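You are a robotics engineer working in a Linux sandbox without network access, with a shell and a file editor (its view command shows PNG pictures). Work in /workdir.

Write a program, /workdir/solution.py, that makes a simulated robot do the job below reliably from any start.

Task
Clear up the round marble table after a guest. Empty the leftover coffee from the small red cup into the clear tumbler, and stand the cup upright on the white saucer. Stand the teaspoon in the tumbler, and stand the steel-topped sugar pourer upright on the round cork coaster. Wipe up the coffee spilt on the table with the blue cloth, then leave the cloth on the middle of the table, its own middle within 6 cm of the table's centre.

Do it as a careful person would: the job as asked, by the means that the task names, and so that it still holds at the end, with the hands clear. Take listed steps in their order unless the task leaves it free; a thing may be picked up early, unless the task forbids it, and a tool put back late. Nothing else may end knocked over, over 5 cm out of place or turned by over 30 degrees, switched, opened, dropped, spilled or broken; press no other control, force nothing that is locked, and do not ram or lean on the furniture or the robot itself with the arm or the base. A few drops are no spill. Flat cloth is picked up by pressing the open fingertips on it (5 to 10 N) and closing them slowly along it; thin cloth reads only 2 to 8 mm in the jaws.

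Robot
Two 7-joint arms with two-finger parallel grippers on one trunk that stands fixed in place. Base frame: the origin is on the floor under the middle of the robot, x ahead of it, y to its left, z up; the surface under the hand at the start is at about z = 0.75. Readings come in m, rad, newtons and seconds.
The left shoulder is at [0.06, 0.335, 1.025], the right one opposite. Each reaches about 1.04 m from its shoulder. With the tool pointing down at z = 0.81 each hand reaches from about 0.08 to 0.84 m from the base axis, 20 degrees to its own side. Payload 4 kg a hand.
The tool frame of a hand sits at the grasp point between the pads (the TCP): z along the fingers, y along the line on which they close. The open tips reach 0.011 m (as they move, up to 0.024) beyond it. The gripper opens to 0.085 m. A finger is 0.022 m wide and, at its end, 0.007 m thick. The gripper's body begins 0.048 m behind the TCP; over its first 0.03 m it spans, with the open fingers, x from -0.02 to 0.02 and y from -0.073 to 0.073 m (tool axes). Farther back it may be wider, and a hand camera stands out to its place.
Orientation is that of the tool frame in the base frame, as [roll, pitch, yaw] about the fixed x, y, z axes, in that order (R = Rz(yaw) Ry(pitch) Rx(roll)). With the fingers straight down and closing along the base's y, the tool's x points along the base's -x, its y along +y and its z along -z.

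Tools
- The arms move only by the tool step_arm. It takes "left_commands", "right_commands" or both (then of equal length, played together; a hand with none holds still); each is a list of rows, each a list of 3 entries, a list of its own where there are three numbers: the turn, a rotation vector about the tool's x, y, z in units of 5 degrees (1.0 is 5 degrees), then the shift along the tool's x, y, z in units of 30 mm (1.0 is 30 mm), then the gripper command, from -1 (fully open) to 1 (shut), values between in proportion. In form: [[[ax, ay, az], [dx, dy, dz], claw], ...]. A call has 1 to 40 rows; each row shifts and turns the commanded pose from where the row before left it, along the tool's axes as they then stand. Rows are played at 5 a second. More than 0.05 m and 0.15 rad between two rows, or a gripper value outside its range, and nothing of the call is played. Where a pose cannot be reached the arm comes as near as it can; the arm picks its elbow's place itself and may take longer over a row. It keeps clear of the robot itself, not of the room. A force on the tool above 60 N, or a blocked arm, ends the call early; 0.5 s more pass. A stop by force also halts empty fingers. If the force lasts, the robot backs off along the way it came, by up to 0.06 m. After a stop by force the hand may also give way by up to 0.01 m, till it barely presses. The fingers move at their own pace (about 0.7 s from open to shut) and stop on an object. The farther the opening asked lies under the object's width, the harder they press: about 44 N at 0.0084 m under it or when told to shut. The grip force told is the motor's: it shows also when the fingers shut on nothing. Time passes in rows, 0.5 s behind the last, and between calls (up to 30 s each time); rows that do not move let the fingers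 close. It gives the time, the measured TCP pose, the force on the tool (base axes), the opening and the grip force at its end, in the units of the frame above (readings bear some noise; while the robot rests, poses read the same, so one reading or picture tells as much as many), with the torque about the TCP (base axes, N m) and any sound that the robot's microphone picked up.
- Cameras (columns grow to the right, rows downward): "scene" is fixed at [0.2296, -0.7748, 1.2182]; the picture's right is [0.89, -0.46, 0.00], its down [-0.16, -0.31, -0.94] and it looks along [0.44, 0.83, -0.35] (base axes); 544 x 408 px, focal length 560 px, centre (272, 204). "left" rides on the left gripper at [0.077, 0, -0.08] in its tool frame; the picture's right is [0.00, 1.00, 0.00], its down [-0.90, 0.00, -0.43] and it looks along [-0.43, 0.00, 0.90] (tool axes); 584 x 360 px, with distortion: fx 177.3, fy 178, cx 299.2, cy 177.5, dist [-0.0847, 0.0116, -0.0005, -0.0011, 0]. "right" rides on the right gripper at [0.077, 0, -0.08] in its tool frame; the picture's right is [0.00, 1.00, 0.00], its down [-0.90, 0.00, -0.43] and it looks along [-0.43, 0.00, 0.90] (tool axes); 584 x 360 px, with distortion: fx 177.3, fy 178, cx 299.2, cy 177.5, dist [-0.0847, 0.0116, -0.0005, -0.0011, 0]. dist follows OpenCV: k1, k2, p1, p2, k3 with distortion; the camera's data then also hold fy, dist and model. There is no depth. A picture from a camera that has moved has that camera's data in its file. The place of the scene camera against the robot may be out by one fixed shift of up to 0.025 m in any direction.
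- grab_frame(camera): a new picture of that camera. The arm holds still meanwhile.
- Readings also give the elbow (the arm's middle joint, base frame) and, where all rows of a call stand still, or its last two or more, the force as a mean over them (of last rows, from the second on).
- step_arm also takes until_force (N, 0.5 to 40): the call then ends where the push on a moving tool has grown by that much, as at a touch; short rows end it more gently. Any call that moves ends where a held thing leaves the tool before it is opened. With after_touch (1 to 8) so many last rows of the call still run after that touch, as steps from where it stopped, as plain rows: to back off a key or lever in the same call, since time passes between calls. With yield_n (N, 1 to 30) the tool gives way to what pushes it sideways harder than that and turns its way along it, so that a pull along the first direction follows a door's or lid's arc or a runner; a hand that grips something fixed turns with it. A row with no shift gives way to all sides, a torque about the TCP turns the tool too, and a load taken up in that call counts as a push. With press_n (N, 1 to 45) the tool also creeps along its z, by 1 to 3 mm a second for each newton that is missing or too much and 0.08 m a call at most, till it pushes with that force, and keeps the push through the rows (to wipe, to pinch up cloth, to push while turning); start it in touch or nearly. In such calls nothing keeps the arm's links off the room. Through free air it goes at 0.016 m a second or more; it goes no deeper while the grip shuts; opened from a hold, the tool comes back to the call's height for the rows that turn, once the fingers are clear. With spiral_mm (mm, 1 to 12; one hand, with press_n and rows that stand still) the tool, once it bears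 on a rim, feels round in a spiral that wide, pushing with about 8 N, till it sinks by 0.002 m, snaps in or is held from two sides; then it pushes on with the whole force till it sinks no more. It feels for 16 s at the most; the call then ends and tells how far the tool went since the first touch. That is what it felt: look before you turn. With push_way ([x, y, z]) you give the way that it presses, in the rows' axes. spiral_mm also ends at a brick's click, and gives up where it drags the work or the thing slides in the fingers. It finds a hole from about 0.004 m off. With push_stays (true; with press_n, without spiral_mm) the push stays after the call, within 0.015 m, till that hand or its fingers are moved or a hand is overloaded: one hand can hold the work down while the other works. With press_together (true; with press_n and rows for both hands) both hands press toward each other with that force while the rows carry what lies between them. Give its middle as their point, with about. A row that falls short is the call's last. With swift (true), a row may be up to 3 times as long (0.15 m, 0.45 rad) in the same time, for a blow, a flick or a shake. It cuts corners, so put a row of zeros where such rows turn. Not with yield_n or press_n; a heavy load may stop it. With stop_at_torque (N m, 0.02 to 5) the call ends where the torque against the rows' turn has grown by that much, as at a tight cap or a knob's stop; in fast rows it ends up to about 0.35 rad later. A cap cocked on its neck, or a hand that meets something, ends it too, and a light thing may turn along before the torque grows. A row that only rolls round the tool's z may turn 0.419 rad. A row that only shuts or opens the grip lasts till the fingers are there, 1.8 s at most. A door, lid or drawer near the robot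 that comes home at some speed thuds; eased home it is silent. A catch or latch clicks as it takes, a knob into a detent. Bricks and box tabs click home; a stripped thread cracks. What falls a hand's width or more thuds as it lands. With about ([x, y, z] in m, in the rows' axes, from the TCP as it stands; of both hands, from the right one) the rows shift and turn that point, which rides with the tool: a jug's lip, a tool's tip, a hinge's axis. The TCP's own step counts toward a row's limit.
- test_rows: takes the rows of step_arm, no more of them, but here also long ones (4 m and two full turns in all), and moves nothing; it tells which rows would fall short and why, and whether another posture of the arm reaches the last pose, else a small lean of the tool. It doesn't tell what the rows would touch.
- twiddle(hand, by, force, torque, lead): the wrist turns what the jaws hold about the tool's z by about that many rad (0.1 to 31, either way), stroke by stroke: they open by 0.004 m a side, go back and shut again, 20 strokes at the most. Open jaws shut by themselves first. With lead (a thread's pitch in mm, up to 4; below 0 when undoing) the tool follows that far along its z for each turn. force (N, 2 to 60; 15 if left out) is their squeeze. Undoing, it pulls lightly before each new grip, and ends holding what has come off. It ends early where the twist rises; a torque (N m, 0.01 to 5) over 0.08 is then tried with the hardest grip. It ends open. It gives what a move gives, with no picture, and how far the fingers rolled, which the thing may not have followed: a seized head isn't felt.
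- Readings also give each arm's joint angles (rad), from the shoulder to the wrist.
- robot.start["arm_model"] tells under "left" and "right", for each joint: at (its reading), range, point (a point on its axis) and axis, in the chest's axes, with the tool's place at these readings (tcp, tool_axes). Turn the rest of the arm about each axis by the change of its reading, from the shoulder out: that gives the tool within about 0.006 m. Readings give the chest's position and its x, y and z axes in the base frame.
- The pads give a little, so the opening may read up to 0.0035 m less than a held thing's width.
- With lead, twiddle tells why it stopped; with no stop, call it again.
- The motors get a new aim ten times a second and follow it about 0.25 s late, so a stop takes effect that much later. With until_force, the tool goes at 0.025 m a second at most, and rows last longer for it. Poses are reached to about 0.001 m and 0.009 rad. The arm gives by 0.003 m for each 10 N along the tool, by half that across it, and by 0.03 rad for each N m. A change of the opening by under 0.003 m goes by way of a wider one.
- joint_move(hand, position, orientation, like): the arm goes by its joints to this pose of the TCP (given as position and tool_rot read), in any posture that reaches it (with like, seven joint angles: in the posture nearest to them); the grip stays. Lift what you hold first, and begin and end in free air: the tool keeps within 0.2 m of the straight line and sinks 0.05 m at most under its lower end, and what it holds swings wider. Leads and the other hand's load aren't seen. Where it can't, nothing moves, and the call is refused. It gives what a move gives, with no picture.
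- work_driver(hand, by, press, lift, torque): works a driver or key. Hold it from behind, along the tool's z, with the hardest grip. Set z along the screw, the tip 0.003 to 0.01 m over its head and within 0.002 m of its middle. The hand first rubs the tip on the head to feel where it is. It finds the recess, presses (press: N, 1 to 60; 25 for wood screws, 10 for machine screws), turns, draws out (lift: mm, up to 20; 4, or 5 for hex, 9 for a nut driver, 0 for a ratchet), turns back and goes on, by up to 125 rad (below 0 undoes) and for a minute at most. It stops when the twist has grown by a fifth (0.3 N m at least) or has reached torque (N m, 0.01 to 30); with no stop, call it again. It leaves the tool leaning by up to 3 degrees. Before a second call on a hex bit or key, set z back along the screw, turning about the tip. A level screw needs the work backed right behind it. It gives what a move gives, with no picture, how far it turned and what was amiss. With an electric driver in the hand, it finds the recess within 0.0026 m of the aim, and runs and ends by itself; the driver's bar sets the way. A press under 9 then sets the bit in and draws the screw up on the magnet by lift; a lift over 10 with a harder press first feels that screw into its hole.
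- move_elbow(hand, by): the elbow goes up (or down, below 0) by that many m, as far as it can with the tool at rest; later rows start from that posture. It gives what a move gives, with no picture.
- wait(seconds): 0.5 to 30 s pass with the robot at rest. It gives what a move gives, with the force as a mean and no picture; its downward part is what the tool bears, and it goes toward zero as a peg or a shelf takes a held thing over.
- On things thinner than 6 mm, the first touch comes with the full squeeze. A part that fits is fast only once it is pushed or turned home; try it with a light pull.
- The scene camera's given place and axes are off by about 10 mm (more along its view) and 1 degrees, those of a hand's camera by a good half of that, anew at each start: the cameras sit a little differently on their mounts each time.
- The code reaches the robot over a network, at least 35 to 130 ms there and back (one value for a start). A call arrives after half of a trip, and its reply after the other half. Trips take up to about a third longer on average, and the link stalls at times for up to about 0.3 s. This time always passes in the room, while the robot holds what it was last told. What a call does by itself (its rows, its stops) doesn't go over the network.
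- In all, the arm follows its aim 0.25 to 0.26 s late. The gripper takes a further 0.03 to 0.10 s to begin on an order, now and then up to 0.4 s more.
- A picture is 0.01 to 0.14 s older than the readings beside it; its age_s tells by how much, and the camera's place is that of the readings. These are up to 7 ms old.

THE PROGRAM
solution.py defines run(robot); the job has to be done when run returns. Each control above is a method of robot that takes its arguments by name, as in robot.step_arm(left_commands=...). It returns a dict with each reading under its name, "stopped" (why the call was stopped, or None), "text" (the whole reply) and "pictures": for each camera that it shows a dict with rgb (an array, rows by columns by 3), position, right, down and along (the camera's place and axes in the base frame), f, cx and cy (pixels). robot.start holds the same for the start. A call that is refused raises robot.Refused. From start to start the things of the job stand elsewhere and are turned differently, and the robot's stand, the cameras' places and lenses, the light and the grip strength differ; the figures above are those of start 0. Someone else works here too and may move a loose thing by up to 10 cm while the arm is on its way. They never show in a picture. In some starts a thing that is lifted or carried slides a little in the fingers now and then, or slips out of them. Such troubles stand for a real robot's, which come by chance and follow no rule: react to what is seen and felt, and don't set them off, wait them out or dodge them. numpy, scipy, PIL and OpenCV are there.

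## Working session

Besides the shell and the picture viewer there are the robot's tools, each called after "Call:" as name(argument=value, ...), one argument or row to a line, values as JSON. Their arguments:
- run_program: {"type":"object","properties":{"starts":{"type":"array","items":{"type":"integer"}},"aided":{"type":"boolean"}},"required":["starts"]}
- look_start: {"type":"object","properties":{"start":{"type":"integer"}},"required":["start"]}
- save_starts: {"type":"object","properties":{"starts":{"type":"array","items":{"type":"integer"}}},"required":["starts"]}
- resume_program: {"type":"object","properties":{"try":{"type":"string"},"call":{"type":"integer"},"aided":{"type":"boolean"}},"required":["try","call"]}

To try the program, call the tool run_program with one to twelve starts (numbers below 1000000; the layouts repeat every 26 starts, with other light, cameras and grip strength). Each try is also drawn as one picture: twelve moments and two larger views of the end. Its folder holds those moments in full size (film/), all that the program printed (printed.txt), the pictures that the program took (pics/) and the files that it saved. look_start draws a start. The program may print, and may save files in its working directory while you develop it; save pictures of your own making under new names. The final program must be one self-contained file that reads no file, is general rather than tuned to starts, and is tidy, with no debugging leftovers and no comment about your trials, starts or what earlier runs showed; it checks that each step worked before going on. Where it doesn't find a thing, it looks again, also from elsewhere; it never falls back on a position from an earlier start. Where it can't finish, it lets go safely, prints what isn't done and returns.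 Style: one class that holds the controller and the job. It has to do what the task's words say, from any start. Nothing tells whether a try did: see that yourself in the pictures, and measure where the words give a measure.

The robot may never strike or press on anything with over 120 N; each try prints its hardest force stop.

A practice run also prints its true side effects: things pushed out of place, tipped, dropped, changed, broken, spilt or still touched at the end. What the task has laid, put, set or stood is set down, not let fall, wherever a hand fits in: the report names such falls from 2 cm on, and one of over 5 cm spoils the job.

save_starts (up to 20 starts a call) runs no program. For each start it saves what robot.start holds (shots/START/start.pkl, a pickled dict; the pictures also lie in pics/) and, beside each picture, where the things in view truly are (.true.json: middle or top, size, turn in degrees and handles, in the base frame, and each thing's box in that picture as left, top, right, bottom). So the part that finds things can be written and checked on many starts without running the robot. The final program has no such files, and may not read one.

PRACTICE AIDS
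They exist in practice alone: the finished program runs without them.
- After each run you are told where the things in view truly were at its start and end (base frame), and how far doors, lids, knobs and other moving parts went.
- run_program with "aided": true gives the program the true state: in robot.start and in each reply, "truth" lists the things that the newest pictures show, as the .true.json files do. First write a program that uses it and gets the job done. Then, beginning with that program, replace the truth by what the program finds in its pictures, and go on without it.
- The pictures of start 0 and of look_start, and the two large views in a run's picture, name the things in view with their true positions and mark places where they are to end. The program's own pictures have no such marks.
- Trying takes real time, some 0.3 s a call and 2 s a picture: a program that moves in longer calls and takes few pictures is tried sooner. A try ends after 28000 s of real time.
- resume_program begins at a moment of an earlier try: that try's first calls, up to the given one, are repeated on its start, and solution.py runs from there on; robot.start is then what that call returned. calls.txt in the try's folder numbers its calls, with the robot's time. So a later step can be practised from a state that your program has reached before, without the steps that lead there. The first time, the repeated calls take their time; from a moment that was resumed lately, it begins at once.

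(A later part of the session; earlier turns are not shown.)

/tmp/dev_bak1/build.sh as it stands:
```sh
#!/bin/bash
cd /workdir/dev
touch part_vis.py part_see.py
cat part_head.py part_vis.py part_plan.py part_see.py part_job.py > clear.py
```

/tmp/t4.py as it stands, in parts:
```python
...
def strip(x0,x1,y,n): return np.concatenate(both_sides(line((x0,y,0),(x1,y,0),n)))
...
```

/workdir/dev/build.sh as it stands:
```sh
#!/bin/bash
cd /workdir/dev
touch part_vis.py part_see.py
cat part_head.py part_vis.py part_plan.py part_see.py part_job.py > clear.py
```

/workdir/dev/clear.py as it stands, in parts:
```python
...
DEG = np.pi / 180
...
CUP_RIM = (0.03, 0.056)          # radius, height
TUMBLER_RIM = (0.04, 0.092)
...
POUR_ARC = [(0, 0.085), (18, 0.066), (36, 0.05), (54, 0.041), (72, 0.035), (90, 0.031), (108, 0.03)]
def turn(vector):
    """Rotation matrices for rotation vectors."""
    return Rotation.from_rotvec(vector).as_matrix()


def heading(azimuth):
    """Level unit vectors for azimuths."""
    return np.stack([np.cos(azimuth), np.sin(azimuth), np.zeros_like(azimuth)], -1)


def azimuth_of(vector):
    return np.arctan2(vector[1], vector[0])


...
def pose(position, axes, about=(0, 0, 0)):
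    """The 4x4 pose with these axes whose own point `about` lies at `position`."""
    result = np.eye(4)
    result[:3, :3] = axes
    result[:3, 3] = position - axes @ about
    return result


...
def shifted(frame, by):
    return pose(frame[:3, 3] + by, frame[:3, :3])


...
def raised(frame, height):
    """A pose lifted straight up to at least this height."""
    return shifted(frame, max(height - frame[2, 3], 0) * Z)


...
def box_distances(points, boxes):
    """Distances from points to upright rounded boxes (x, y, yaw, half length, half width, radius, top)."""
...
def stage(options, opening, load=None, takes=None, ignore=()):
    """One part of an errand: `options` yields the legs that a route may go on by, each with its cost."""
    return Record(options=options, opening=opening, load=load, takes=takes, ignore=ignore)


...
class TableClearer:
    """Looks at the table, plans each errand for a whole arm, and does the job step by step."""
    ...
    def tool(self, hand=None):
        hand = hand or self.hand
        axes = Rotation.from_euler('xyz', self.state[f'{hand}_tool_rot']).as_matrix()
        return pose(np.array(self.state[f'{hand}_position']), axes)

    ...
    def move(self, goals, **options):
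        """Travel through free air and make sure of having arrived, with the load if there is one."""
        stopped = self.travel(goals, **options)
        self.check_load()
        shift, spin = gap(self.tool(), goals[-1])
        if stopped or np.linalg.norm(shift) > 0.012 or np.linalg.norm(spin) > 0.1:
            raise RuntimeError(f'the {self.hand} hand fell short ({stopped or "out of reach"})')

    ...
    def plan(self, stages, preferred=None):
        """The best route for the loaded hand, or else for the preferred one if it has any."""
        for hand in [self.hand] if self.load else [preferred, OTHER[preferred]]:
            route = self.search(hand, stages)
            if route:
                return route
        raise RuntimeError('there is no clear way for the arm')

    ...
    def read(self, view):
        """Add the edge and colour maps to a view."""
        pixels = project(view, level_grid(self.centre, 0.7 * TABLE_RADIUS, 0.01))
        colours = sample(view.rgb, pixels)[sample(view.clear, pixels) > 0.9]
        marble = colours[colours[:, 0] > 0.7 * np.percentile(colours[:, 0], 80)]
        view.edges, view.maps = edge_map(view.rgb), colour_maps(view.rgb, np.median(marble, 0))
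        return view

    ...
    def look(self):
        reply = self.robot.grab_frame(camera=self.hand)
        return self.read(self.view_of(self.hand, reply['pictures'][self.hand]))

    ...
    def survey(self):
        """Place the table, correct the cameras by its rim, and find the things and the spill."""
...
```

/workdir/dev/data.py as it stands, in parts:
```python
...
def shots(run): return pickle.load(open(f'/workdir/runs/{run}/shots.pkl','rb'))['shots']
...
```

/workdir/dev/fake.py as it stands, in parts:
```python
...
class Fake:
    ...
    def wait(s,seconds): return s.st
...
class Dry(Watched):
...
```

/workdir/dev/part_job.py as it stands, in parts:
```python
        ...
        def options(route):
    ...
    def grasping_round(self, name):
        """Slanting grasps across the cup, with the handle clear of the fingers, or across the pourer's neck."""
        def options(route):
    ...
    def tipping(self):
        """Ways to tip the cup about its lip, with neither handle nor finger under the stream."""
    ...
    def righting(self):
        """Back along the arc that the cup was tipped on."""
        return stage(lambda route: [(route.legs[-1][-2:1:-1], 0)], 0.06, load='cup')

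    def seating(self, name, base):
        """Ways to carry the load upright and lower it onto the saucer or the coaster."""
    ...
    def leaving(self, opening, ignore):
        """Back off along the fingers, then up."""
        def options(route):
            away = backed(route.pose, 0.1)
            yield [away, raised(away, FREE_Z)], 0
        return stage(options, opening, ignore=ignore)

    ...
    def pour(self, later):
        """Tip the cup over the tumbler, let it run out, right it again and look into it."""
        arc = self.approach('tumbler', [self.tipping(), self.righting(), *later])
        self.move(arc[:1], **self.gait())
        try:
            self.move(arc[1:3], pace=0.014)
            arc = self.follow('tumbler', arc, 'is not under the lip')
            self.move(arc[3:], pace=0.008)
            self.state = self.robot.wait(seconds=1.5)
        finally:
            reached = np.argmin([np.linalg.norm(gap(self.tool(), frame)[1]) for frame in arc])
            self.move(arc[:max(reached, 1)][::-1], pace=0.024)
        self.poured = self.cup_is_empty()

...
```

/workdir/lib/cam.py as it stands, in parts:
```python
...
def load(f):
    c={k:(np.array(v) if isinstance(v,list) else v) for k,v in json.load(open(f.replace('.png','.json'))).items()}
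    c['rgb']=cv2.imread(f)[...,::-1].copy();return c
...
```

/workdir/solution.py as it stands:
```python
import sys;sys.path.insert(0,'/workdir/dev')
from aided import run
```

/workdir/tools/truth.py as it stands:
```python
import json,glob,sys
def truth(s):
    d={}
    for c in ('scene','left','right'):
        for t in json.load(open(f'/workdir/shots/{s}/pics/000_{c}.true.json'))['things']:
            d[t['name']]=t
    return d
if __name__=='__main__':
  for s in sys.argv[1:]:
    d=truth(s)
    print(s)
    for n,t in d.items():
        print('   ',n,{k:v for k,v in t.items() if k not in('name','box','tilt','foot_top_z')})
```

View /workdir/view/a.png

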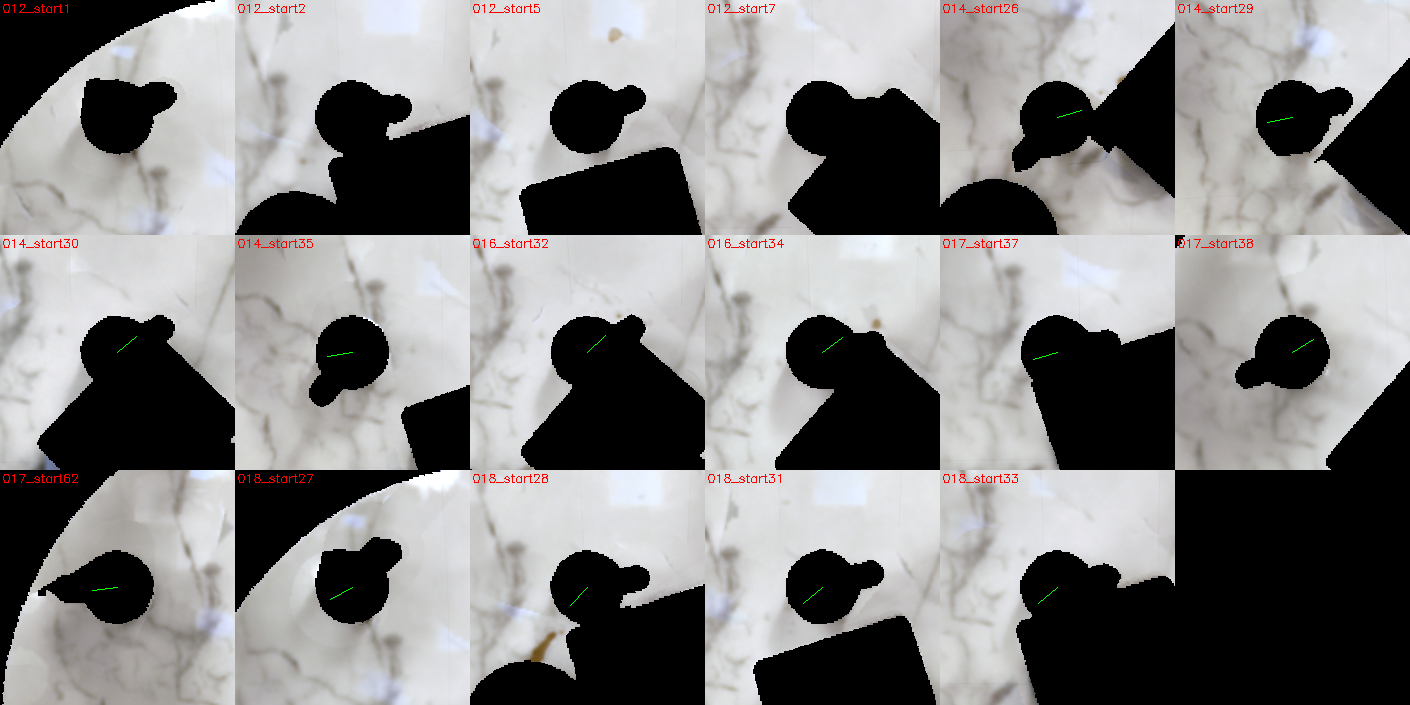

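```bash
cd /workdir && cat > dev/pourprobe.py <<'E'
"""Dev only: the rest of a pour from the look at 36 degrees on."""
import sys,pickle,json;sys.path.insert(0,'/workdir/dev')
from clear import *
def run(robot):
    P=json.load(open('/workdir/dev/probe.json'))
    D=pickle.load(open(f"/workdir/runs/{P['run']}/shots.pkl",'rb'));x=[s for s in D['shots'] if s['who'].startswith('look<look<follow<pour')][-1]
    class R: start=D['start']
    j=TableClearer(R);j.robot=robot;j.state=x['state'];j.load='cup';j.hold=x['hold'];j.things=x['things'];j.hand=x['hand'];j.centre=x['centre'];j.mounts=x['mounts'];j.openings[j.hand]=0
    cup=j.tool()@j.hold;way=heading(np.array(azimuth_of(cup[:,2])));ax=np.cross(Z,way)
    up=turn(-np.arccos(cup[2,2])*ax)@cup[:3,:3];lip=up.T@(CUP_RIM[0]*way+CUP_RIM[1]*Z);rim=j.things['tumbler'][:3,3]+TUMBLER_RIM[1]*Z
    arc=[pose(rim+h*Z-P.get('back',.013)*way,turn(a*DEG*ax)@up,lip)@np.linalg.inv(j.hold) for a,h in POUR_ARC]
    t=j.state['time_s'];pics=[]
    for a,b,pace in P['legs']:
        j.move(arc[a:b],pace=pace)
        if P.get('film'): pics.append(j.look().rgb)
    print('tip time',j.state['time_s']-t)
    j.state=robot.wait(seconds=P.get('wait',1.5));pics.append(j.look().rgb)
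    j.move(arc[:-1][::-1],pace=P.get('right',.024));pics.append(j.look().rgb)
    j.poured=True
    up=raised(j.tool(),.93);j.move([up,shifted(up,-.16*heading(np.array(azimuth_of(up[:,0]))))],pace=.035,eased=True);pics.append(j.look().rgb)
    ims=[(p/np.percentile(p.reshape(-1,3),90,axis=0)*210).clip(0,255).astype(np.uint8)[:330,130:470] for p in pics]
    cv2.imwrite('/workdir/view/probe_%s.png'%P['tag'],np.hstack(ims)[...,::-1])
E
printf "import sys;sys.path.insert(0,'/workdir/dev')\nfrom pourprobe import run\n" > solution.py; echo '{"run":"018_start28","legs":[[3,7,0.008]],"tag":"a"}' > dev/probe.json; sed -n 26,31p runs/018_start28/calls.txt | cut -c1-100
```

```text
26 76.8 s step_arm
27 79.4 s step_arm
28 79.5 s grab_frame
29 86.6 s step_arm
30 88.7 s wait
31 93.1 s step_arm
```

Call:
resume_program(
  try="018_start28",
  call=28,
  aided=true,
)

```text
start 28: the program ran to its end; ended at 96 s after 7 calls; force stops 0; side effects: espresso cup is still touched; picture: runs/019_start28/film.png
truly, at the start (base frame, m): espresso cup middle [0.634, -0.175, 0.778], turned -125.0 degrees; tumbler middle [0.518, 0.043, 0.796], turned -151.0 degrees; saucer middle [0.685, -0.026, 0.76], turned -176.0 degrees; teaspoon middle [0.484, -0.103, 0.757], turned 138.0 degrees; sugar pourer middle [0.785, 0.439, 0.817], turned -5.0 degrees; coaster middle [0.723, 0.198, 0.753], turned -50.0 degrees; microfibre cloth middle [0.476, 0.247, 0.757]; round marble table top [0.653, 0.1, 0.75], turned -90.0 degrees
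truly, at the end (base frame, m): espresso cup middle [0.613, -0.141, 0.918], turned -48.0 degrees; tumbler middle [0.518, 0.043, 0.796], turned -151.0 degrees; saucer middle [0.685, -0.026, 0.76], turned -176.0 degrees; teaspoon middle [0.484, -0.103, 0.757], turned 138.0 degrees; sugar pourer middle [0.785, 0.439, 0.817], turned -5.0 degrees; coaster middle [0.723, 0.198, 0.753], turned -50.0 degrees; microfibre cloth middle [0.476, 0.247, 0.757]; round marble table top [0.653, 0.1, 0.75], turned -90.0 degrees; bamboo lid middle [0.9, 0.1, 0.834], turned -90.0 degrees; tissue middle [0.896, 0.1, 0.818]; tissue box middle [0.9, 0.1, 0.791], turned -90.0 degrees
tip time 6.799999999999997
```

View /workdir/view/probe_a.png

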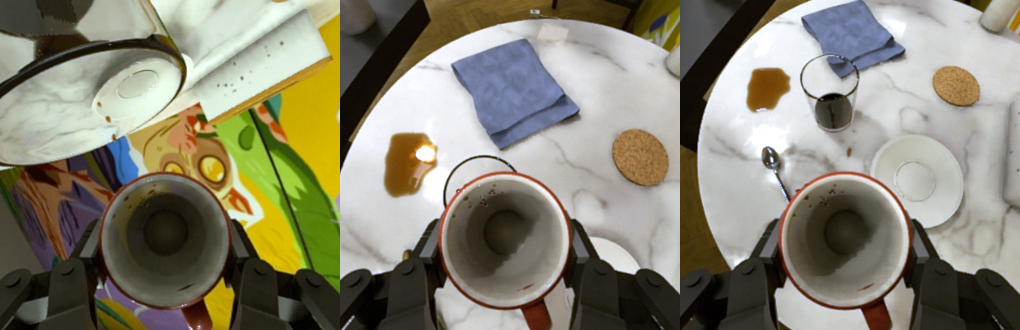

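View /workdir/runs/019_start28/film.png

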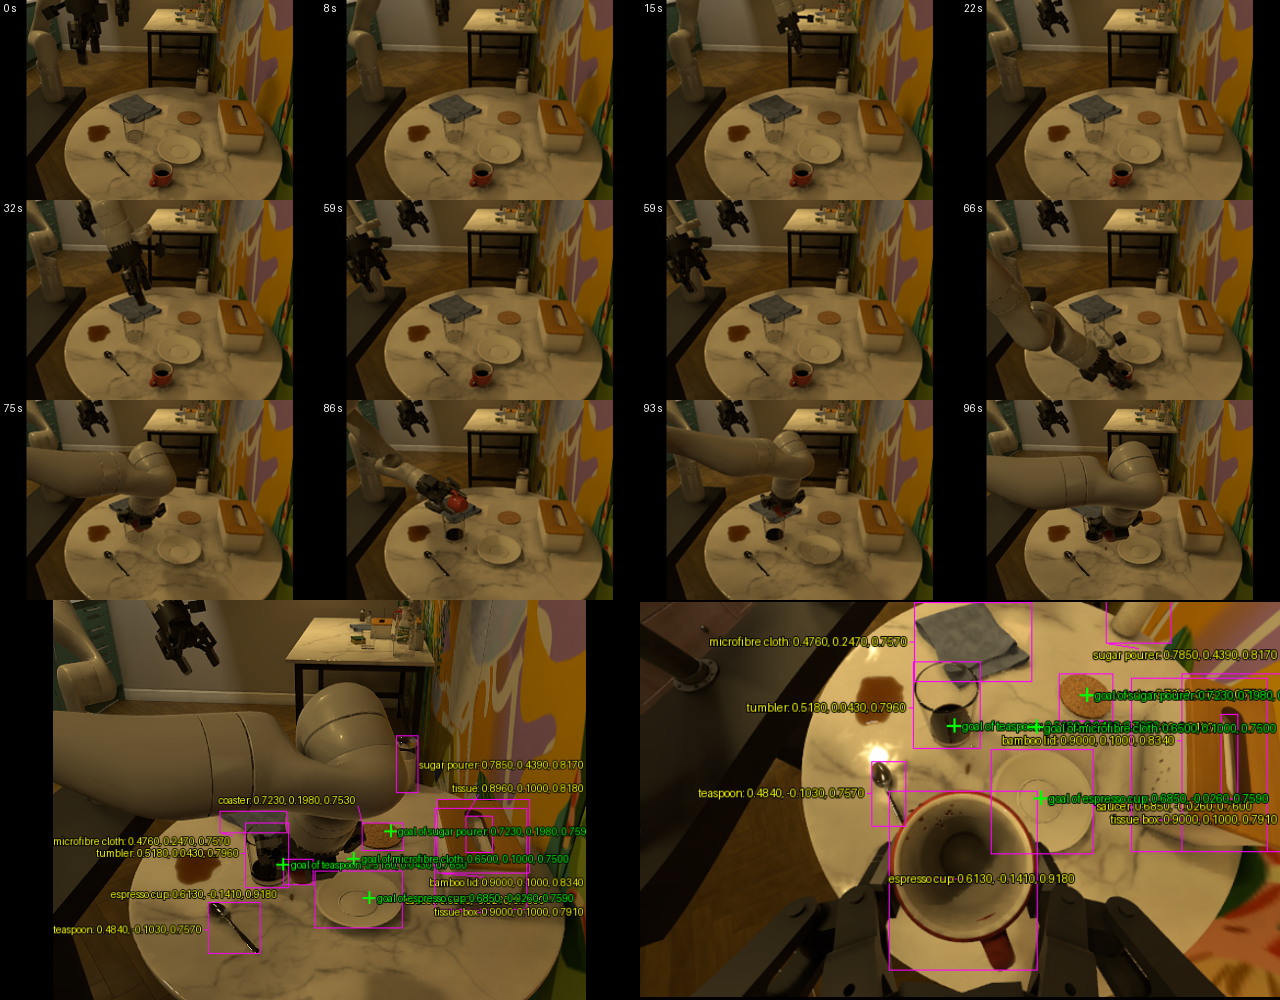

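```bash
cd /workdir; echo '{"run":"018_start28","legs":[[3,7,0.017]],"tag":"b"}' > dev/probe.json
```

```text
(no output)
```

Call:
resume_program(
  try="018_start28",
  call=28,
)

```text
start 28: the program ran to its end; ended at 93 s after 7 calls; force stops 0; side effects: espresso cup is still touched; picture: runs/020_start28/film.png
truly, at the start (base frame, m): espresso cup middle [0.634, -0.175, 0.778], turned -125.0 degrees; tumbler middle [0.518, 0.043, 0.796], turned -151.0 degrees; saucer middle [0.685, -0.026, 0.76], turned -176.0 degrees; teaspoon middle [0.484, -0.103, 0.757], turned 138.0 degrees; sugar pourer middle [0.785, 0.439, 0.817], turned -5.0 degrees; coaster middle [0.723, 0.198, 0.753], turned -50.0 degrees; microfibre cloth middle [0.476, 0.247, 0.757]; round marble table top [0.653, 0.1, 0.75], turned -90.0 degrees
truly, at the end (base frame, m): espresso cup middle [0.613, -0.142, 0.918], turned -48.0 degrees; tumbler middle [0.518, 0.043, 0.796], turned -151.0 degrees; saucer middle [0.685, -0.026, 0.76], turned -176.0 degrees; teaspoon middle [0.484, -0.103, 0.757], turned 138.0 degrees; sugar pourer middle [0.785, 0.439, 0.817], turned -5.0 degrees; coaster middle [0.723, 0.198, 0.753], turned -50.0 degrees; microfibre cloth middle [0.476, 0.247, 0.757]; round marble table top [0.653, 0.1, 0.75], turned -90.0 degrees; bamboo lid middle [0.9, 0.1, 0.834], turned -90.0 degrees; tissue middle [0.896, 0.1, 0.818]; tissue box middle [0.9, 0.1, 0.791], turned -90.0 degrees
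tip time 3.5999999999999943
```

```bash
cd /workdir; echo '{"run":"018_start28","legs":[[3,7,0.028]],"tag":"c"}' > dev/probe.json
```

```text
(no output)
```

Call:
resume_program(
  try="018_start28",
  call=28,
)

```text
start 28: the program ran to its end; ended at 96 s after 7 calls; force stops 0; side effects: espresso cup is still touched; picture: runs/021_start28/film.png
truly, at the start (base frame, m): espresso cup middle [0.634, -0.175, 0.778], turned -125.0 degrees; tumbler middle [0.518, 0.043, 0.796], turned -151.0 degrees; saucer middle [0.685, -0.026, 0.76], turned -176.0 degrees; teaspoon middle [0.484, -0.103, 0.757], turned 138.0 degrees; sugar pourer middle [0.785, 0.439, 0.817], turned -5.0 degrees; coaster middle [0.723, 0.198, 0.753], turned -50.0 degrees; microfibre cloth middle [0.476, 0.247, 0.757]; round marble table top [0.653, 0.1, 0.75], turned -90.0 degrees
truly, at the end (base frame, m): espresso cup middle [0.612, -0.142, 0.919], turned -48.0 degrees; tumbler middle [0.518, 0.043, 0.796], turned -151.0 degrees; saucer middle [0.685, -0.026, 0.76], turned -176.0 degrees; teaspoon middle [0.484, -0.103, 0.757], turned 138.0 degrees; sugar pourer middle [0.785, 0.439, 0.817], turned -5.0 degrees; coaster middle [0.723, 0.198, 0.753], turned -50.0 degrees; microfibre cloth middle [0.476, 0.247, 0.757]; round marble table top [0.653, 0.1, 0.75], turned -90.0 degrees; bamboo lid middle [0.9, 0.1, 0.834], turned -90.0 degrees; tissue middle [0.896, 0.1, 0.818]; tissue box middle [0.9, 0.1, 0.791], turned -90.0 degrees
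tip time 2.799999999999997
```

```bash
cd /workdir; echo '{"run":"018_start28","legs":[[3,7,0.004]],"tag":"d"}' > dev/probe.json
```

```text
(no output)
```

Call:
resume_program(
  try="018_start28",
  call=28,
)

```text
start 28: the program ran to its end; ended at 103 s after 8 calls; force stops 0; side effects: espresso cup is still touched; picture: runs/022_start28/film.png
truly, at the start (base frame, m): espresso cup middle [0.634, -0.175, 0.778], turned -125.0 degrees; tumbler middle [0.518, 0.043, 0.796], turned -151.0 degrees; saucer middle [0.685, -0.026, 0.76], turned -176.0 degrees; teaspoon middle [0.484, -0.103, 0.757], turned 138.0 degrees; sugar pourer middle [0.785, 0.439, 0.817], turned -5.0 degrees; coaster middle [0.723, 0.198, 0.753], turned -50.0 degrees; microfibre cloth middle [0.476, 0.247, 0.757]; round marble table top [0.653, 0.1, 0.75], turned -90.0 degrees
truly, at the end (base frame, m): espresso cup middle [0.611, -0.141, 0.918], turned -48.0 degrees; tumbler middle [0.518, 0.043, 0.796], turned -151.0 degrees; saucer middle [0.685, -0.026, 0.76], turned -176.0 degrees; teaspoon middle [0.484, -0.103, 0.757], turned 138.0 degrees; sugar pourer middle [0.785, 0.439, 0.817], turned -5.0 degrees; coaster middle [0.723, 0.198, 0.753], turned -50.0 degrees; microfibre cloth middle [0.476, 0.247, 0.757]; round marble table top [0.653, 0.1, 0.75], turned -90.0 degrees; bamboo lid middle [0.9, 0.1, 0.834], turned -90.0 degrees; tissue middle [0.896, 0.1, 0.818]; tissue box middle [0.9, 0.1, 0.791], turned -90.0 degrees
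tip time 13.799999999999997
```

```bash
cd /workdir; python3 -c "
import cv2,numpy as np
cv2.imwrite('view/a.png',np.vstack([cv2.imread('view/probe_%s.png'%t) for t in 'bcd']))"
```

```text
(no output)
```

View /workdir/view/a.png

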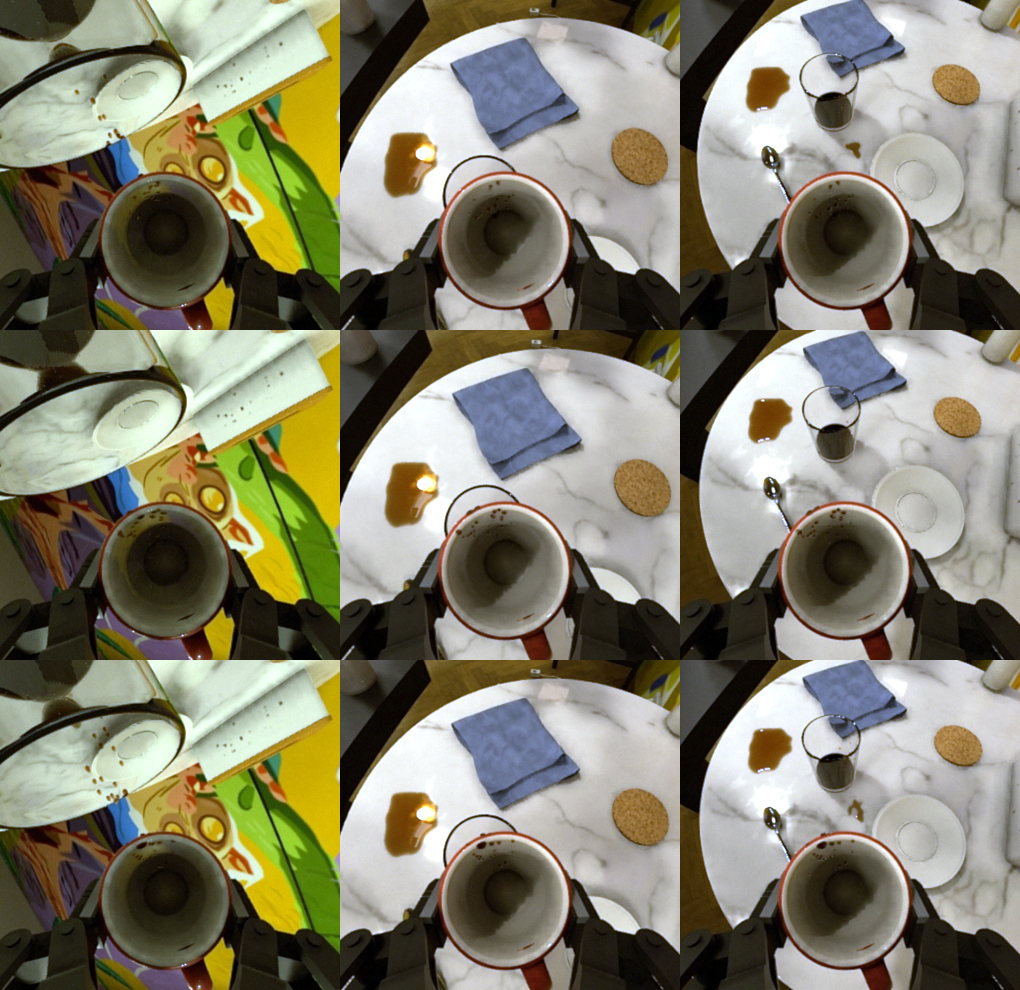

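```bash
cd /workdir && sed -i 's/^POUR_ARC = .*/POUR_ARC = [(0, 0.085), (18, 0.066), (36, 0.05), (60, 0.039), (84, 0.032), (108, 0.03)]/' dev/part_head.py && bash dev/build.sh && echo '{"run":"018_start28","legs":[[3,7,0.03]],"tag":"b"}' > dev/probe.json; grep -n "follow<pour" runs/014_start26/log.txt runs/016_start34/log.txt | cut -c1-80
```

```text
runs/014_start26/log.txt:52:28 picture right look<look<follow<pour [('cup', [0.5
runs/016_start34/log.txt:83:46 picture right look<look<follow<pour [('cup', [0.5
runs/016_start34/log.txt:114:60 picture right look<look<follow<pour [('cup', [0.
```

Call:
resume_program(
  try="018_start28",
  call=28,
)

```text
start 28: the program ran to its end; ended at 93 s after 7 calls; force stops 0; side effects: espresso cup is still touched; picture: runs/023_start28/film.png
truly, at the start (base frame, m): espresso cup middle [0.634, -0.175, 0.778], turned -125.0 degrees; tumbler middle [0.518, 0.043, 0.796], turned -151.0 degrees; saucer middle [0.685, -0.026, 0.76], turned -176.0 degrees; teaspoon middle [0.484, -0.103, 0.757], turned 138.0 degrees; sugar pourer middle [0.785, 0.439, 0.817], turned -5.0 degrees; coaster middle [0.723, 0.198, 0.753], turned -50.0 degrees; microfibre cloth middle [0.476, 0.247, 0.757]; round marble table top [0.653, 0.1, 0.75], turned -90.0 degrees
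truly, at the end (base frame, m): espresso cup middle [0.613, -0.14, 0.919], turned -48.0 degrees; tumbler middle [0.518, 0.043, 0.796], turned -151.0 degrees; saucer middle [0.685, -0.026, 0.76], turned -176.0 degrees; teaspoon middle [0.484, -0.103, 0.757], turned 138.0 degrees; sugar pourer middle [0.785, 0.439, 0.817], turned -5.0 degrees; coaster middle [0.723, 0.198, 0.753], turned -50.0 degrees; microfibre cloth middle [0.476, 0.247, 0.757]; round marble table top [0.653, 0.1, 0.75], turned -90.0 degrees; bamboo lid middle [0.9, 0.1, 0.834], turned -90.0 degrees; tissue middle [0.896, 0.1, 0.818]; tissue box middle [0.9, 0.1, 0.791], turned -90.0 degrees
tip time 3.1999999999999886
```

```bash
cd /workdir && echo '{"run":"014_start26","legs":[[3,7,0.03]],"tag":"c"}' > dev/probe.json
```

```text
(no output)
```

Call:
resume_program(
  try="014_start26",
  call=28,
)

```text
start 26: the program crashed; ended at 93 s after 6 calls; force stops 0; side effects: espresso cup is still touched; picture: runs/024_start26/film.png
truly, at the start (base frame, m): espresso cup middle [0.608, -0.295, 0.778], turned 150.0 degrees; tumbler middle [0.618, -0.113, 0.796], turned 118.0 degrees; saucer middle [0.773, -0.195, 0.76], turned -6.0 degrees; teaspoon middle [0.461, -0.126, 0.757], turned -157.0 degrees; sugar pourer middle [0.739, 0.284, 0.817], turned -174.0 degrees; coaster middle [0.611, 0.222, 0.753], turned 6.0 degrees; microfibre cloth middle [0.426, 0.197, 0.757]; round marble table top [0.603, 0.05, 0.75], turned -90.0 degrees
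truly, at the end (base frame, m): espresso cup middle [0.572, 0.03, 0.92], turned 130.0 degrees; tumbler middle [0.618, -0.113, 0.796], turned 118.0 degrees; saucer middle [0.773, -0.195, 0.76], turned -6.0 degrees; teaspoon middle [0.461, -0.126, 0.757], turned -157.0 degrees; sugar pourer middle [0.739, 0.284, 0.817], turned -174.0 degrees; coaster middle [0.611, 0.222, 0.753], turned 6.0 degrees; microfibre cloth middle [0.426, 0.197, 0.757]; round marble table top [0.603, 0.05, 0.75], turned -90.0 degrees; bamboo lid middle [0.85, 0.05, 0.834], turned -90.0 degrees; tissue middle [0.846, 0.05, 0.818]; tissue box middle [0.85, 0.05, 0.791], turned -90.0 degrees
tip time 4.700000000000003
Traceback (most recent call last):
  File "/workdir/dev/pourprobe.py", line 20, in run
    up=raised(j.tool(),.93);j.move([up,shifted(up,-.16*heading(np.array(azimuth_of(up[:,0]))))],pace=.035,eased=True);pics.append(j.look().rgb)
                            ~~~~~~^^^^^^^^^^^^^^^^^^^^^^^^^^^^^^^^^^^^^^^^^^^^^^^^^^^^^^^^^^^^^^^^^^^^^^^^^^^^^^^^^^^
  File "/workdir/dev/clear.py", line 545, in move
    raise RuntimeError(f'the {self.hand} hand fell short ({stopped or "out of reach"})')
RuntimeError: the right hand fell short (out of reach)
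```

```bash
cd /workdir && echo '{"run":"016_start34","legs":[[3,7,0.03]],"tag":"d"}' > dev/probe.json
```

```text
(no output)
```

Call:
resume_program(
  try="016_start34",
  call=60,
)

```text
start 34: the program ran to its end; ended at 150 s after 7 calls; force stops 0; side effects: espresso cup is still touched; picture: runs/025_start34/film.png
truly, at the start (base frame, m): espresso cup middle [0.575, -0.229, 0.778], turned 4.0 degrees; tumbler middle [0.537, 0.004, 0.796], turned 20.0 degrees; saucer middle [0.867, -0.172, 0.76], turned 9.0 degrees; teaspoon middle [0.447, -0.17, 0.757], turned -19.0 degrees; sugar pourer middle [0.642, 0.318, 0.817], turned -172.0 degrees; coaster middle [0.769, 0.322, 0.753], turned -132.0 degrees; microfibre cloth middle [0.476, 0.197, 0.757]; round marble table top [0.653, 0.05, 0.75], turned -90.0 degrees
truly, at the end (base frame, m): espresso cup middle [0.381, 0.113, 0.917], turned 4.0 degrees; tumbler middle [0.537, 0.004, 0.796], turned 20.0 degrees; saucer middle [0.867, -0.172, 0.76], turned 9.0 degrees; teaspoon middle [0.447, -0.17, 0.757], turned -19.0 degrees; sugar pourer middle [0.642, 0.318, 0.817], turned -172.0 degrees; coaster middle [0.769, 0.322, 0.753], turned -132.0 degrees; microfibre cloth middle [0.476, 0.197, 0.757]; round marble table top [0.653, 0.05, 0.75], turned -90.0 degrees
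tip time 2.4000000000000057
```

```bash
cd /workdir; python3 -c "
import cv2,numpy as np
cv2.imwrite('view/a.png',np.vstack([cv2.imread('view/probe_%s.png'%t) for t in 'bcd']))"
```

```text
(no output)
```

View /workdir/view/a.png

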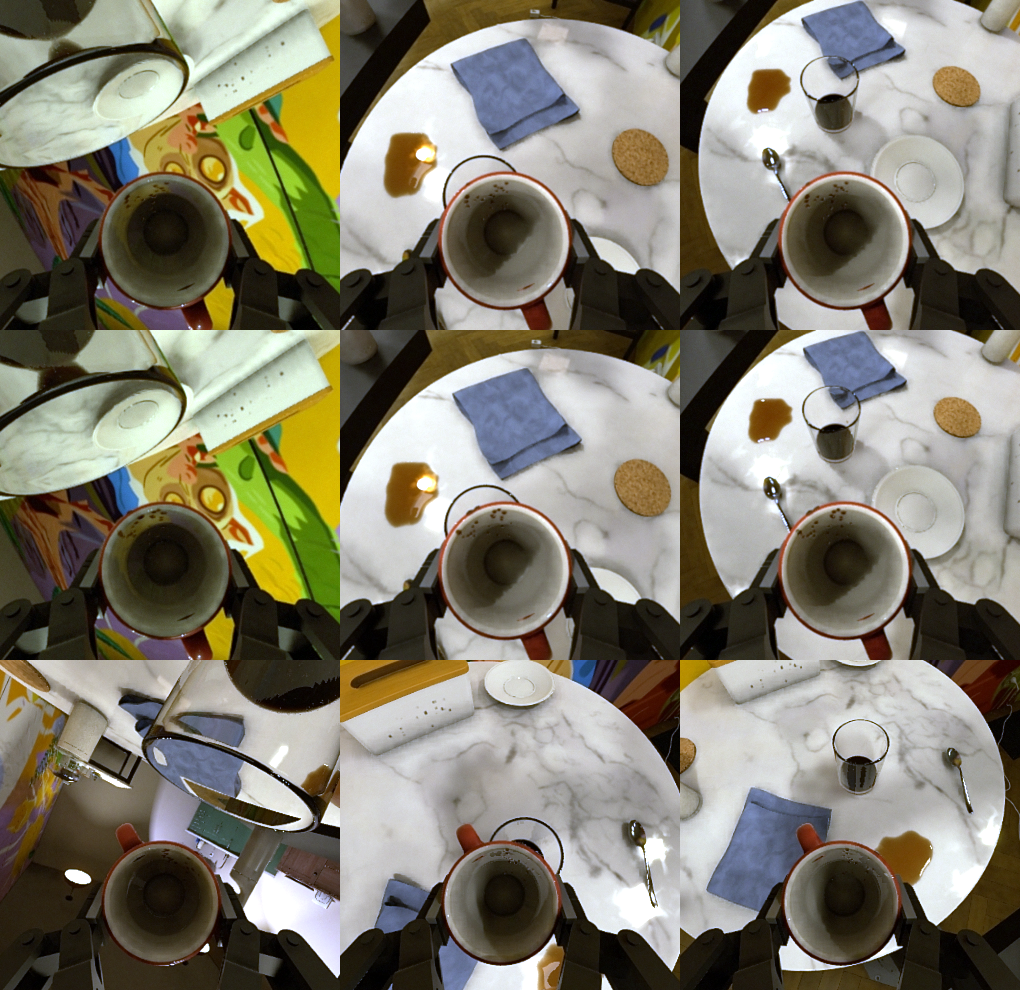

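```bash
cd /workdir && python3 -c "
import cv2,numpy as np
a=cv2.imread('runs/024_start26/film.png')[600:];cv2.imwrite('view/a.png',(a*1.5).clip(0,255).astype(np.uint8))"; grep "move<pour" runs/014_start26/log.txt | grep -oE "^[0-9]+ step_arm right [0-9]+| t [0-9.]+|q \[[^]]*\]" | tr '\n' ' '
```

```text
26 step_arm right 6  t 75.9 q [ 0.92  1.07  0.53  0.83  0.19  1.54 -1.91] 27 step_arm right 10  t 78.5 q [ 0.61  0.84  0.29  1.07 -0.15  1.26 -1.66] 29 step_arm right 32  t 85.7 q [-0.18  1.14 -0.26  1.07 -0.87  1.5  -0.94] 31 step_arm right 18  t 92.1 q [ 0.92  1.07  0.53  0.82  0.19  1.55 -1.91] 
```

View /workdir/view/a.png

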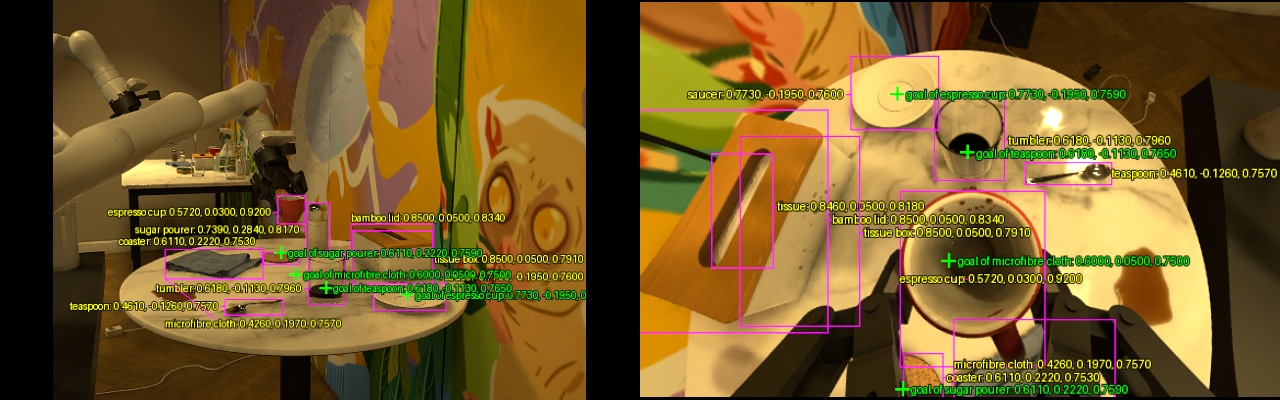

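```bash
cd /workdir && python3 - <<'E'
p='dev/part_job.py';s=open(p).read()
s=s.replace("""            self.move(arc[3:], pace=0.008)
""","""            self.move(arc[3:], pace=0.03)     # a slow trickle would run down the outside of the cup
""")
open(p,'w').write(s)
E
bash dev/build.sh; cat > /tmp/t9.py <<'E'
import sys;sys.path.insert(0,'/workdir/tools')
from truth import truth
import numpy as np,itertools
N=['espresso cup','tumbler','saucer','teaspoon','sugar pourer','coaster']
P=np.array([[truth(n)[k]['centre'][:2] for k in N] for n in range(13)]);C=np.array([truth(n)['round marble table']['top'][:2] for n in range(13)])
R=P-C[:,None]
for k,n in enumerate(N): print(n,R[:,k].min(0).round(3),R[:,k].max(0).round(3),'r',np.linalg.norm(R[:,k],axis=1).max().round(3), np.linalg.norm(R[:,k],axis=1).min().round(3))
for a,b in itertools.combinations(range(6),2): print(N[a][:5],N[b][:5],np.sort(np.linalg.norm(P[:,a]-P[:,b],axis=1))[:3].round(3),end='; ')
E
python3 /tmp/t9.py
```

```text
espresso cup [-0.105 -0.354] [ 0.008 -0.108] r 0.354 0.108
tumbler [-0.246 -0.257] [ 0.015 -0.03 ] r 0.312 0.084
saucer [ 0.032 -0.267] [ 0.223 -0.126] r 0.308 0.13
teaspoon [-0.288 -0.254] [-0.028 -0.066] r 0.339 0.09
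sugar pourer [-0.011  0.163] [0.166 0.359] r 0.364 0.163
coaster [0.008 0.055] [0.269 0.272] r 0.337 0.113
espre tumbl [0.126 0.146 0.18 ]; espre sauce [0.157 0.177 0.179]; espre teasp [0.141 0.166 0.173]; espre sugar [0.271 0.474 0.544]; espre coast [0.383 0.389 0.39 ]; tumbl sauce [0.175 0.181 0.258]; tumbl teasp [0.091 0.124 0.128]; tumbl sugar [0.315 0.331 0.331]; tumbl coast [0.207 0.224 0.232]; sauce teasp [0.215 0.262 0.32 ]; sauce sugar [0.44  0.452 0.474]; sauce coast [0.227 0.299 0.321]; teasp sugar [0.36  0.407 0.408]; teasp coast [0.211 0.379 0.384]; sugar coast [0.119 0.127 0.142]; 
```

```bash
cd /workdir && cat > dev/rand.py <<'E'
"""Dev only: the planner on made-up layouts within the ranges seen."""
from fake import *
import traceback
RANGE={'espresso cup':((-.12,-.36),(.03,-.09),.045),'tumbler':((-.26,-.27),(.03,-.02),.04),'saucer':((.02,-.28),(.24,-.1),.075),'teaspoon':((-.3,-.27),(0,-.05),.045),'sugar pourer':((-.03,.14),(.18,.37),.035),'coaster':((-.01,.04),(.28,.29),.05)}
def layout(n):
    f=Fake(n%13);rng=np.random.default_rng(n);C=np.array(f.T['round marble table']['top']);done={}
    while len(done)<6:
        done={}
        for k,(lo,hi,r) in RANGE.items():
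            for _ in range(50):
                p=rng.uniform(lo,hi)
                ok=.08<np.linalg.norm(p)<.4-r-.002 and all(np.linalg.norm(p-q)>r+RANGE[o][2]+(.01 if 'teaspoon' in(k,o) else .03) for o,q in done.items())
                ok=ok and box_distances(np.array([*p,0]),np.array([(.247,0,0,.06,.115,0,1),(-.177,.147,-.75,.09,.08,0,1),(-.28,-.045,0,0,0,.045,1)])).min()>r+(.005 if k in('teaspoon','coaster') else .03)
                if ok: done[k]=p;break
    for k,p in done.items():
        f.T[k]['centre']=[*(C[:2]+p),f.T[k]['centre'][2]]
        if k in('espresso cup','teaspoon'): f.T[k]['yaw']=rng.uniform(-180,180)
    f.start['truth']=list(f.T.values());return f,done
if __name__=='__main__':
  os.makedirs('/tmp/fake%d'%os.getpid(),exist_ok=True);os.chdir('/tmp/fake%d'%os.getpid())
  import clear;clear.ATTEMPTS=2
  for a in sys.argv[1:]:
    n=int(a);f,done=layout(n);j=Dry(f);out=io.StringIO()
    try:
        with contextlib.redirect_stdout(out): j.run()
    except Exception: print(n,'CRASH',traceback.format_exc()[-700:])
    L=out.getvalue().strip().split('\n');log=open('log.txt').read().split('\n');fails=[l.split('FAILED')[1].strip() for l in log if 'FAILED' in l]
    costs=[float(l.split('cost ')[1].split()[0]) for l in log if 'cost' in l and ('grasping' in l)]
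    print(n,'OK' if 'cleared' in L[-1] else L[-1][:70],costs,[l.split()[-1] for l in log if 'cloth off' in l][-1:],sorted(set(fails)) or '',{k[:3]:(p*1e3).round().astype(int).tolist() for k,p in done.items()} if fails or 'cleared' not in L[-1] else '',flush=True)
E
export OMP_NUM_THREADS=1; cd dev; (python3 rand.py $(seq 100 129) > /tmp/r0.txt 2>&1 &); (python3 rand.py $(seq 130 159) > /tmp/r1.txt 2>&1 &); sleep 570; cat /tmp/r?.txt | wc -l
```

```text
39
```

```bash
sleep 420; cat /tmp/r?.txt | wc -l; cat /tmp/r?.txt | sed "s/'//g" | awk '!/ OK / || /grasp|tipp|lay|seat/' | cut -c1-300; cat /tmp/r?.txt | grep " OK " | grep -oE "\['0\.[0-9]+'\]" | sort | uniq -c | tr '\n' ' '
```

```text
60
106 OK [9.34, 7.82, 3.75, 1.96, 13.72] [0.019] ["[tipping, righting, seating, leaving]"] {esp: [27, -349], tum: [-224, -154], sau: [160, -268], tea: [-7, -237], sug: [32, 152], coa: [140, 213]}
119 Not done: empty the cup and stand it on the saucer. [2.13, 2.14, 2.64] [0.0] ["[grasping_round, tipping, righting, seating, leaving]"] {esp: [23, -162], tum: [-41, -264], sau: [144, -277], tea: [-132, -55], sug: [-2, 343], coa: [47, 208]}
138 Not done: empty the cup and stand it on the saucer. [4.71, 1.94, 6.01] [0.046] ["[grasping_round, tipping, righting, seating, leaving]"] {esp: [-34, -148], tum: [-97, -35], sau: [163, -250], tea: [-192, -212], sug: [12, 218], coa: [209, 243]}
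148 Not done: empty the cup and stand it on the saucer. [3.09, 2.08, 7.45] [0.024] ["[grasping_round, tipping, righting, seating, leaving]"] {esp: [-24, -212], tum: [-82, -109], sau: [139, -266], tea: [-295, -164], sug: [149, 190], coa: [68, 51]}
153 OK [11.69, 8.92, 2.4, 2.23, 3.48] [0.0] ["[tipping, righting, seating, leaving]"] {esp: [20, -213], tum: [-148, -125], sau: [217, -237], tea: [-208, -259], sug: [149, 195], coa: [12, 126]}
158 Not done: empty the cup and stand it on the saucer. [3.03, 2.03, 1.69] [0.0] ["[grasping_round, tipping, righting, seating, leaving]"] {esp: [25, -150], tum: [-87, -121], sau: [135, -260], tea: [-147, -257], sug: [129, 157], coa: [220, 238]}
     34 ['0.0']       4 ['0.015']       7 ['0.018']       3 ['0.019']       1 ['0.025']       1 ['0.032']       4 ['0.034']       1 ['0.038']       1 ['0.046'] 
```

```bash
cd /workdir && cat > dev/why.py <<'E'
from rand import *
class Why(Dry):
    def rate(s,hand,routes,stage):
        super().rate(hand,routes,stage);n=stage.options.__qualname__.split('.')[1]
        ok=[r for r in routes if r.cost<np.inf]
        if n!='viewing': print('   ',hand,n,len(routes),len(ok),sorted({(round(azimuth_of(r.legs[0][-1][:,2])/DEG),round(np.arccos(-r.legs[0][-1][2,2])/DEG)) for r in ok}),'%.1f'%min([r.cost for r in ok]+[99]))
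os.chdir('/tmp')
for a in sys.argv[1:]:
    f,done=layout(int(a));j=Why(f);j.survey();print(a,'centre',j.centre[:2],'cup yaw %.0f'%f.T['espresso cup']['yaw'],{k[:3]:(p*1e3).round().astype(int).tolist() for k,p in done.items()})
    t=time.process_time()
    try: j.plan([j.grasping_round('cup'),j.tipping(),j.righting(),j.seating('cup','saucer'),j.leaving(WIDE,['cup','saucer'])],'right');print('  FOUND %.0f s'%(time.process_time()-t))
    except RuntimeError as e: print('  ',e)
E
export OMP_NUM_THREADS=1; cd dev; python3 why.py 119 138 148 158 | cut -c1-200
```

```text
119 centre [0.653 0.1  ] cup yaw 40 {'esp': [23, -162], 'tum': [-41, -264], 'sau': [144, -277], 'tea': [-132, -55], 'sug': [-2, 343], 'coa': [47, 208]}
    right grasping_round 122 0 [] 99.0
    left grasping_round 58 0 [] 99.0
   there is no clear way for the arm
138 centre [0.653 0.05 ] cup yaw -36 {'esp': [-34, -148], 'tum': [-97, -35], 'sau': [163, -250], 'tea': [-192, -212], 'sug': [12, 218], 'coa': [209, 243]}
    right grasping_round 110 0 [] 99.0
    left grasping_round 115 0 [] 99.0
   there is no clear way for the arm
148 centre [0.653 0.05 ] cup yaw -17 {'esp': [-24, -212], 'tum': [-82, -109], 'sau': [139, -266], 'tea': [-295, -164], 'sug': [149, 190], 'coa': [68, 51]}
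    right grasping_round 112 0 [] 99.0
    left grasping_round 104 0 [] 99.0
   there is no clear way for the arm
158 centre [0.653 0.1  ] cup yaw -147 {'esp': [25, -150], 'tum': [-87, -121], 'sau': [135, -260], 'tea': [-147, -257], 'sug': [129, 157], 'coa': [220, 238]}
    right grasping_round 84 0 [] 99.0
    left grasping_round 60 0 [] 99.0
   there is no clear way for the arm
```

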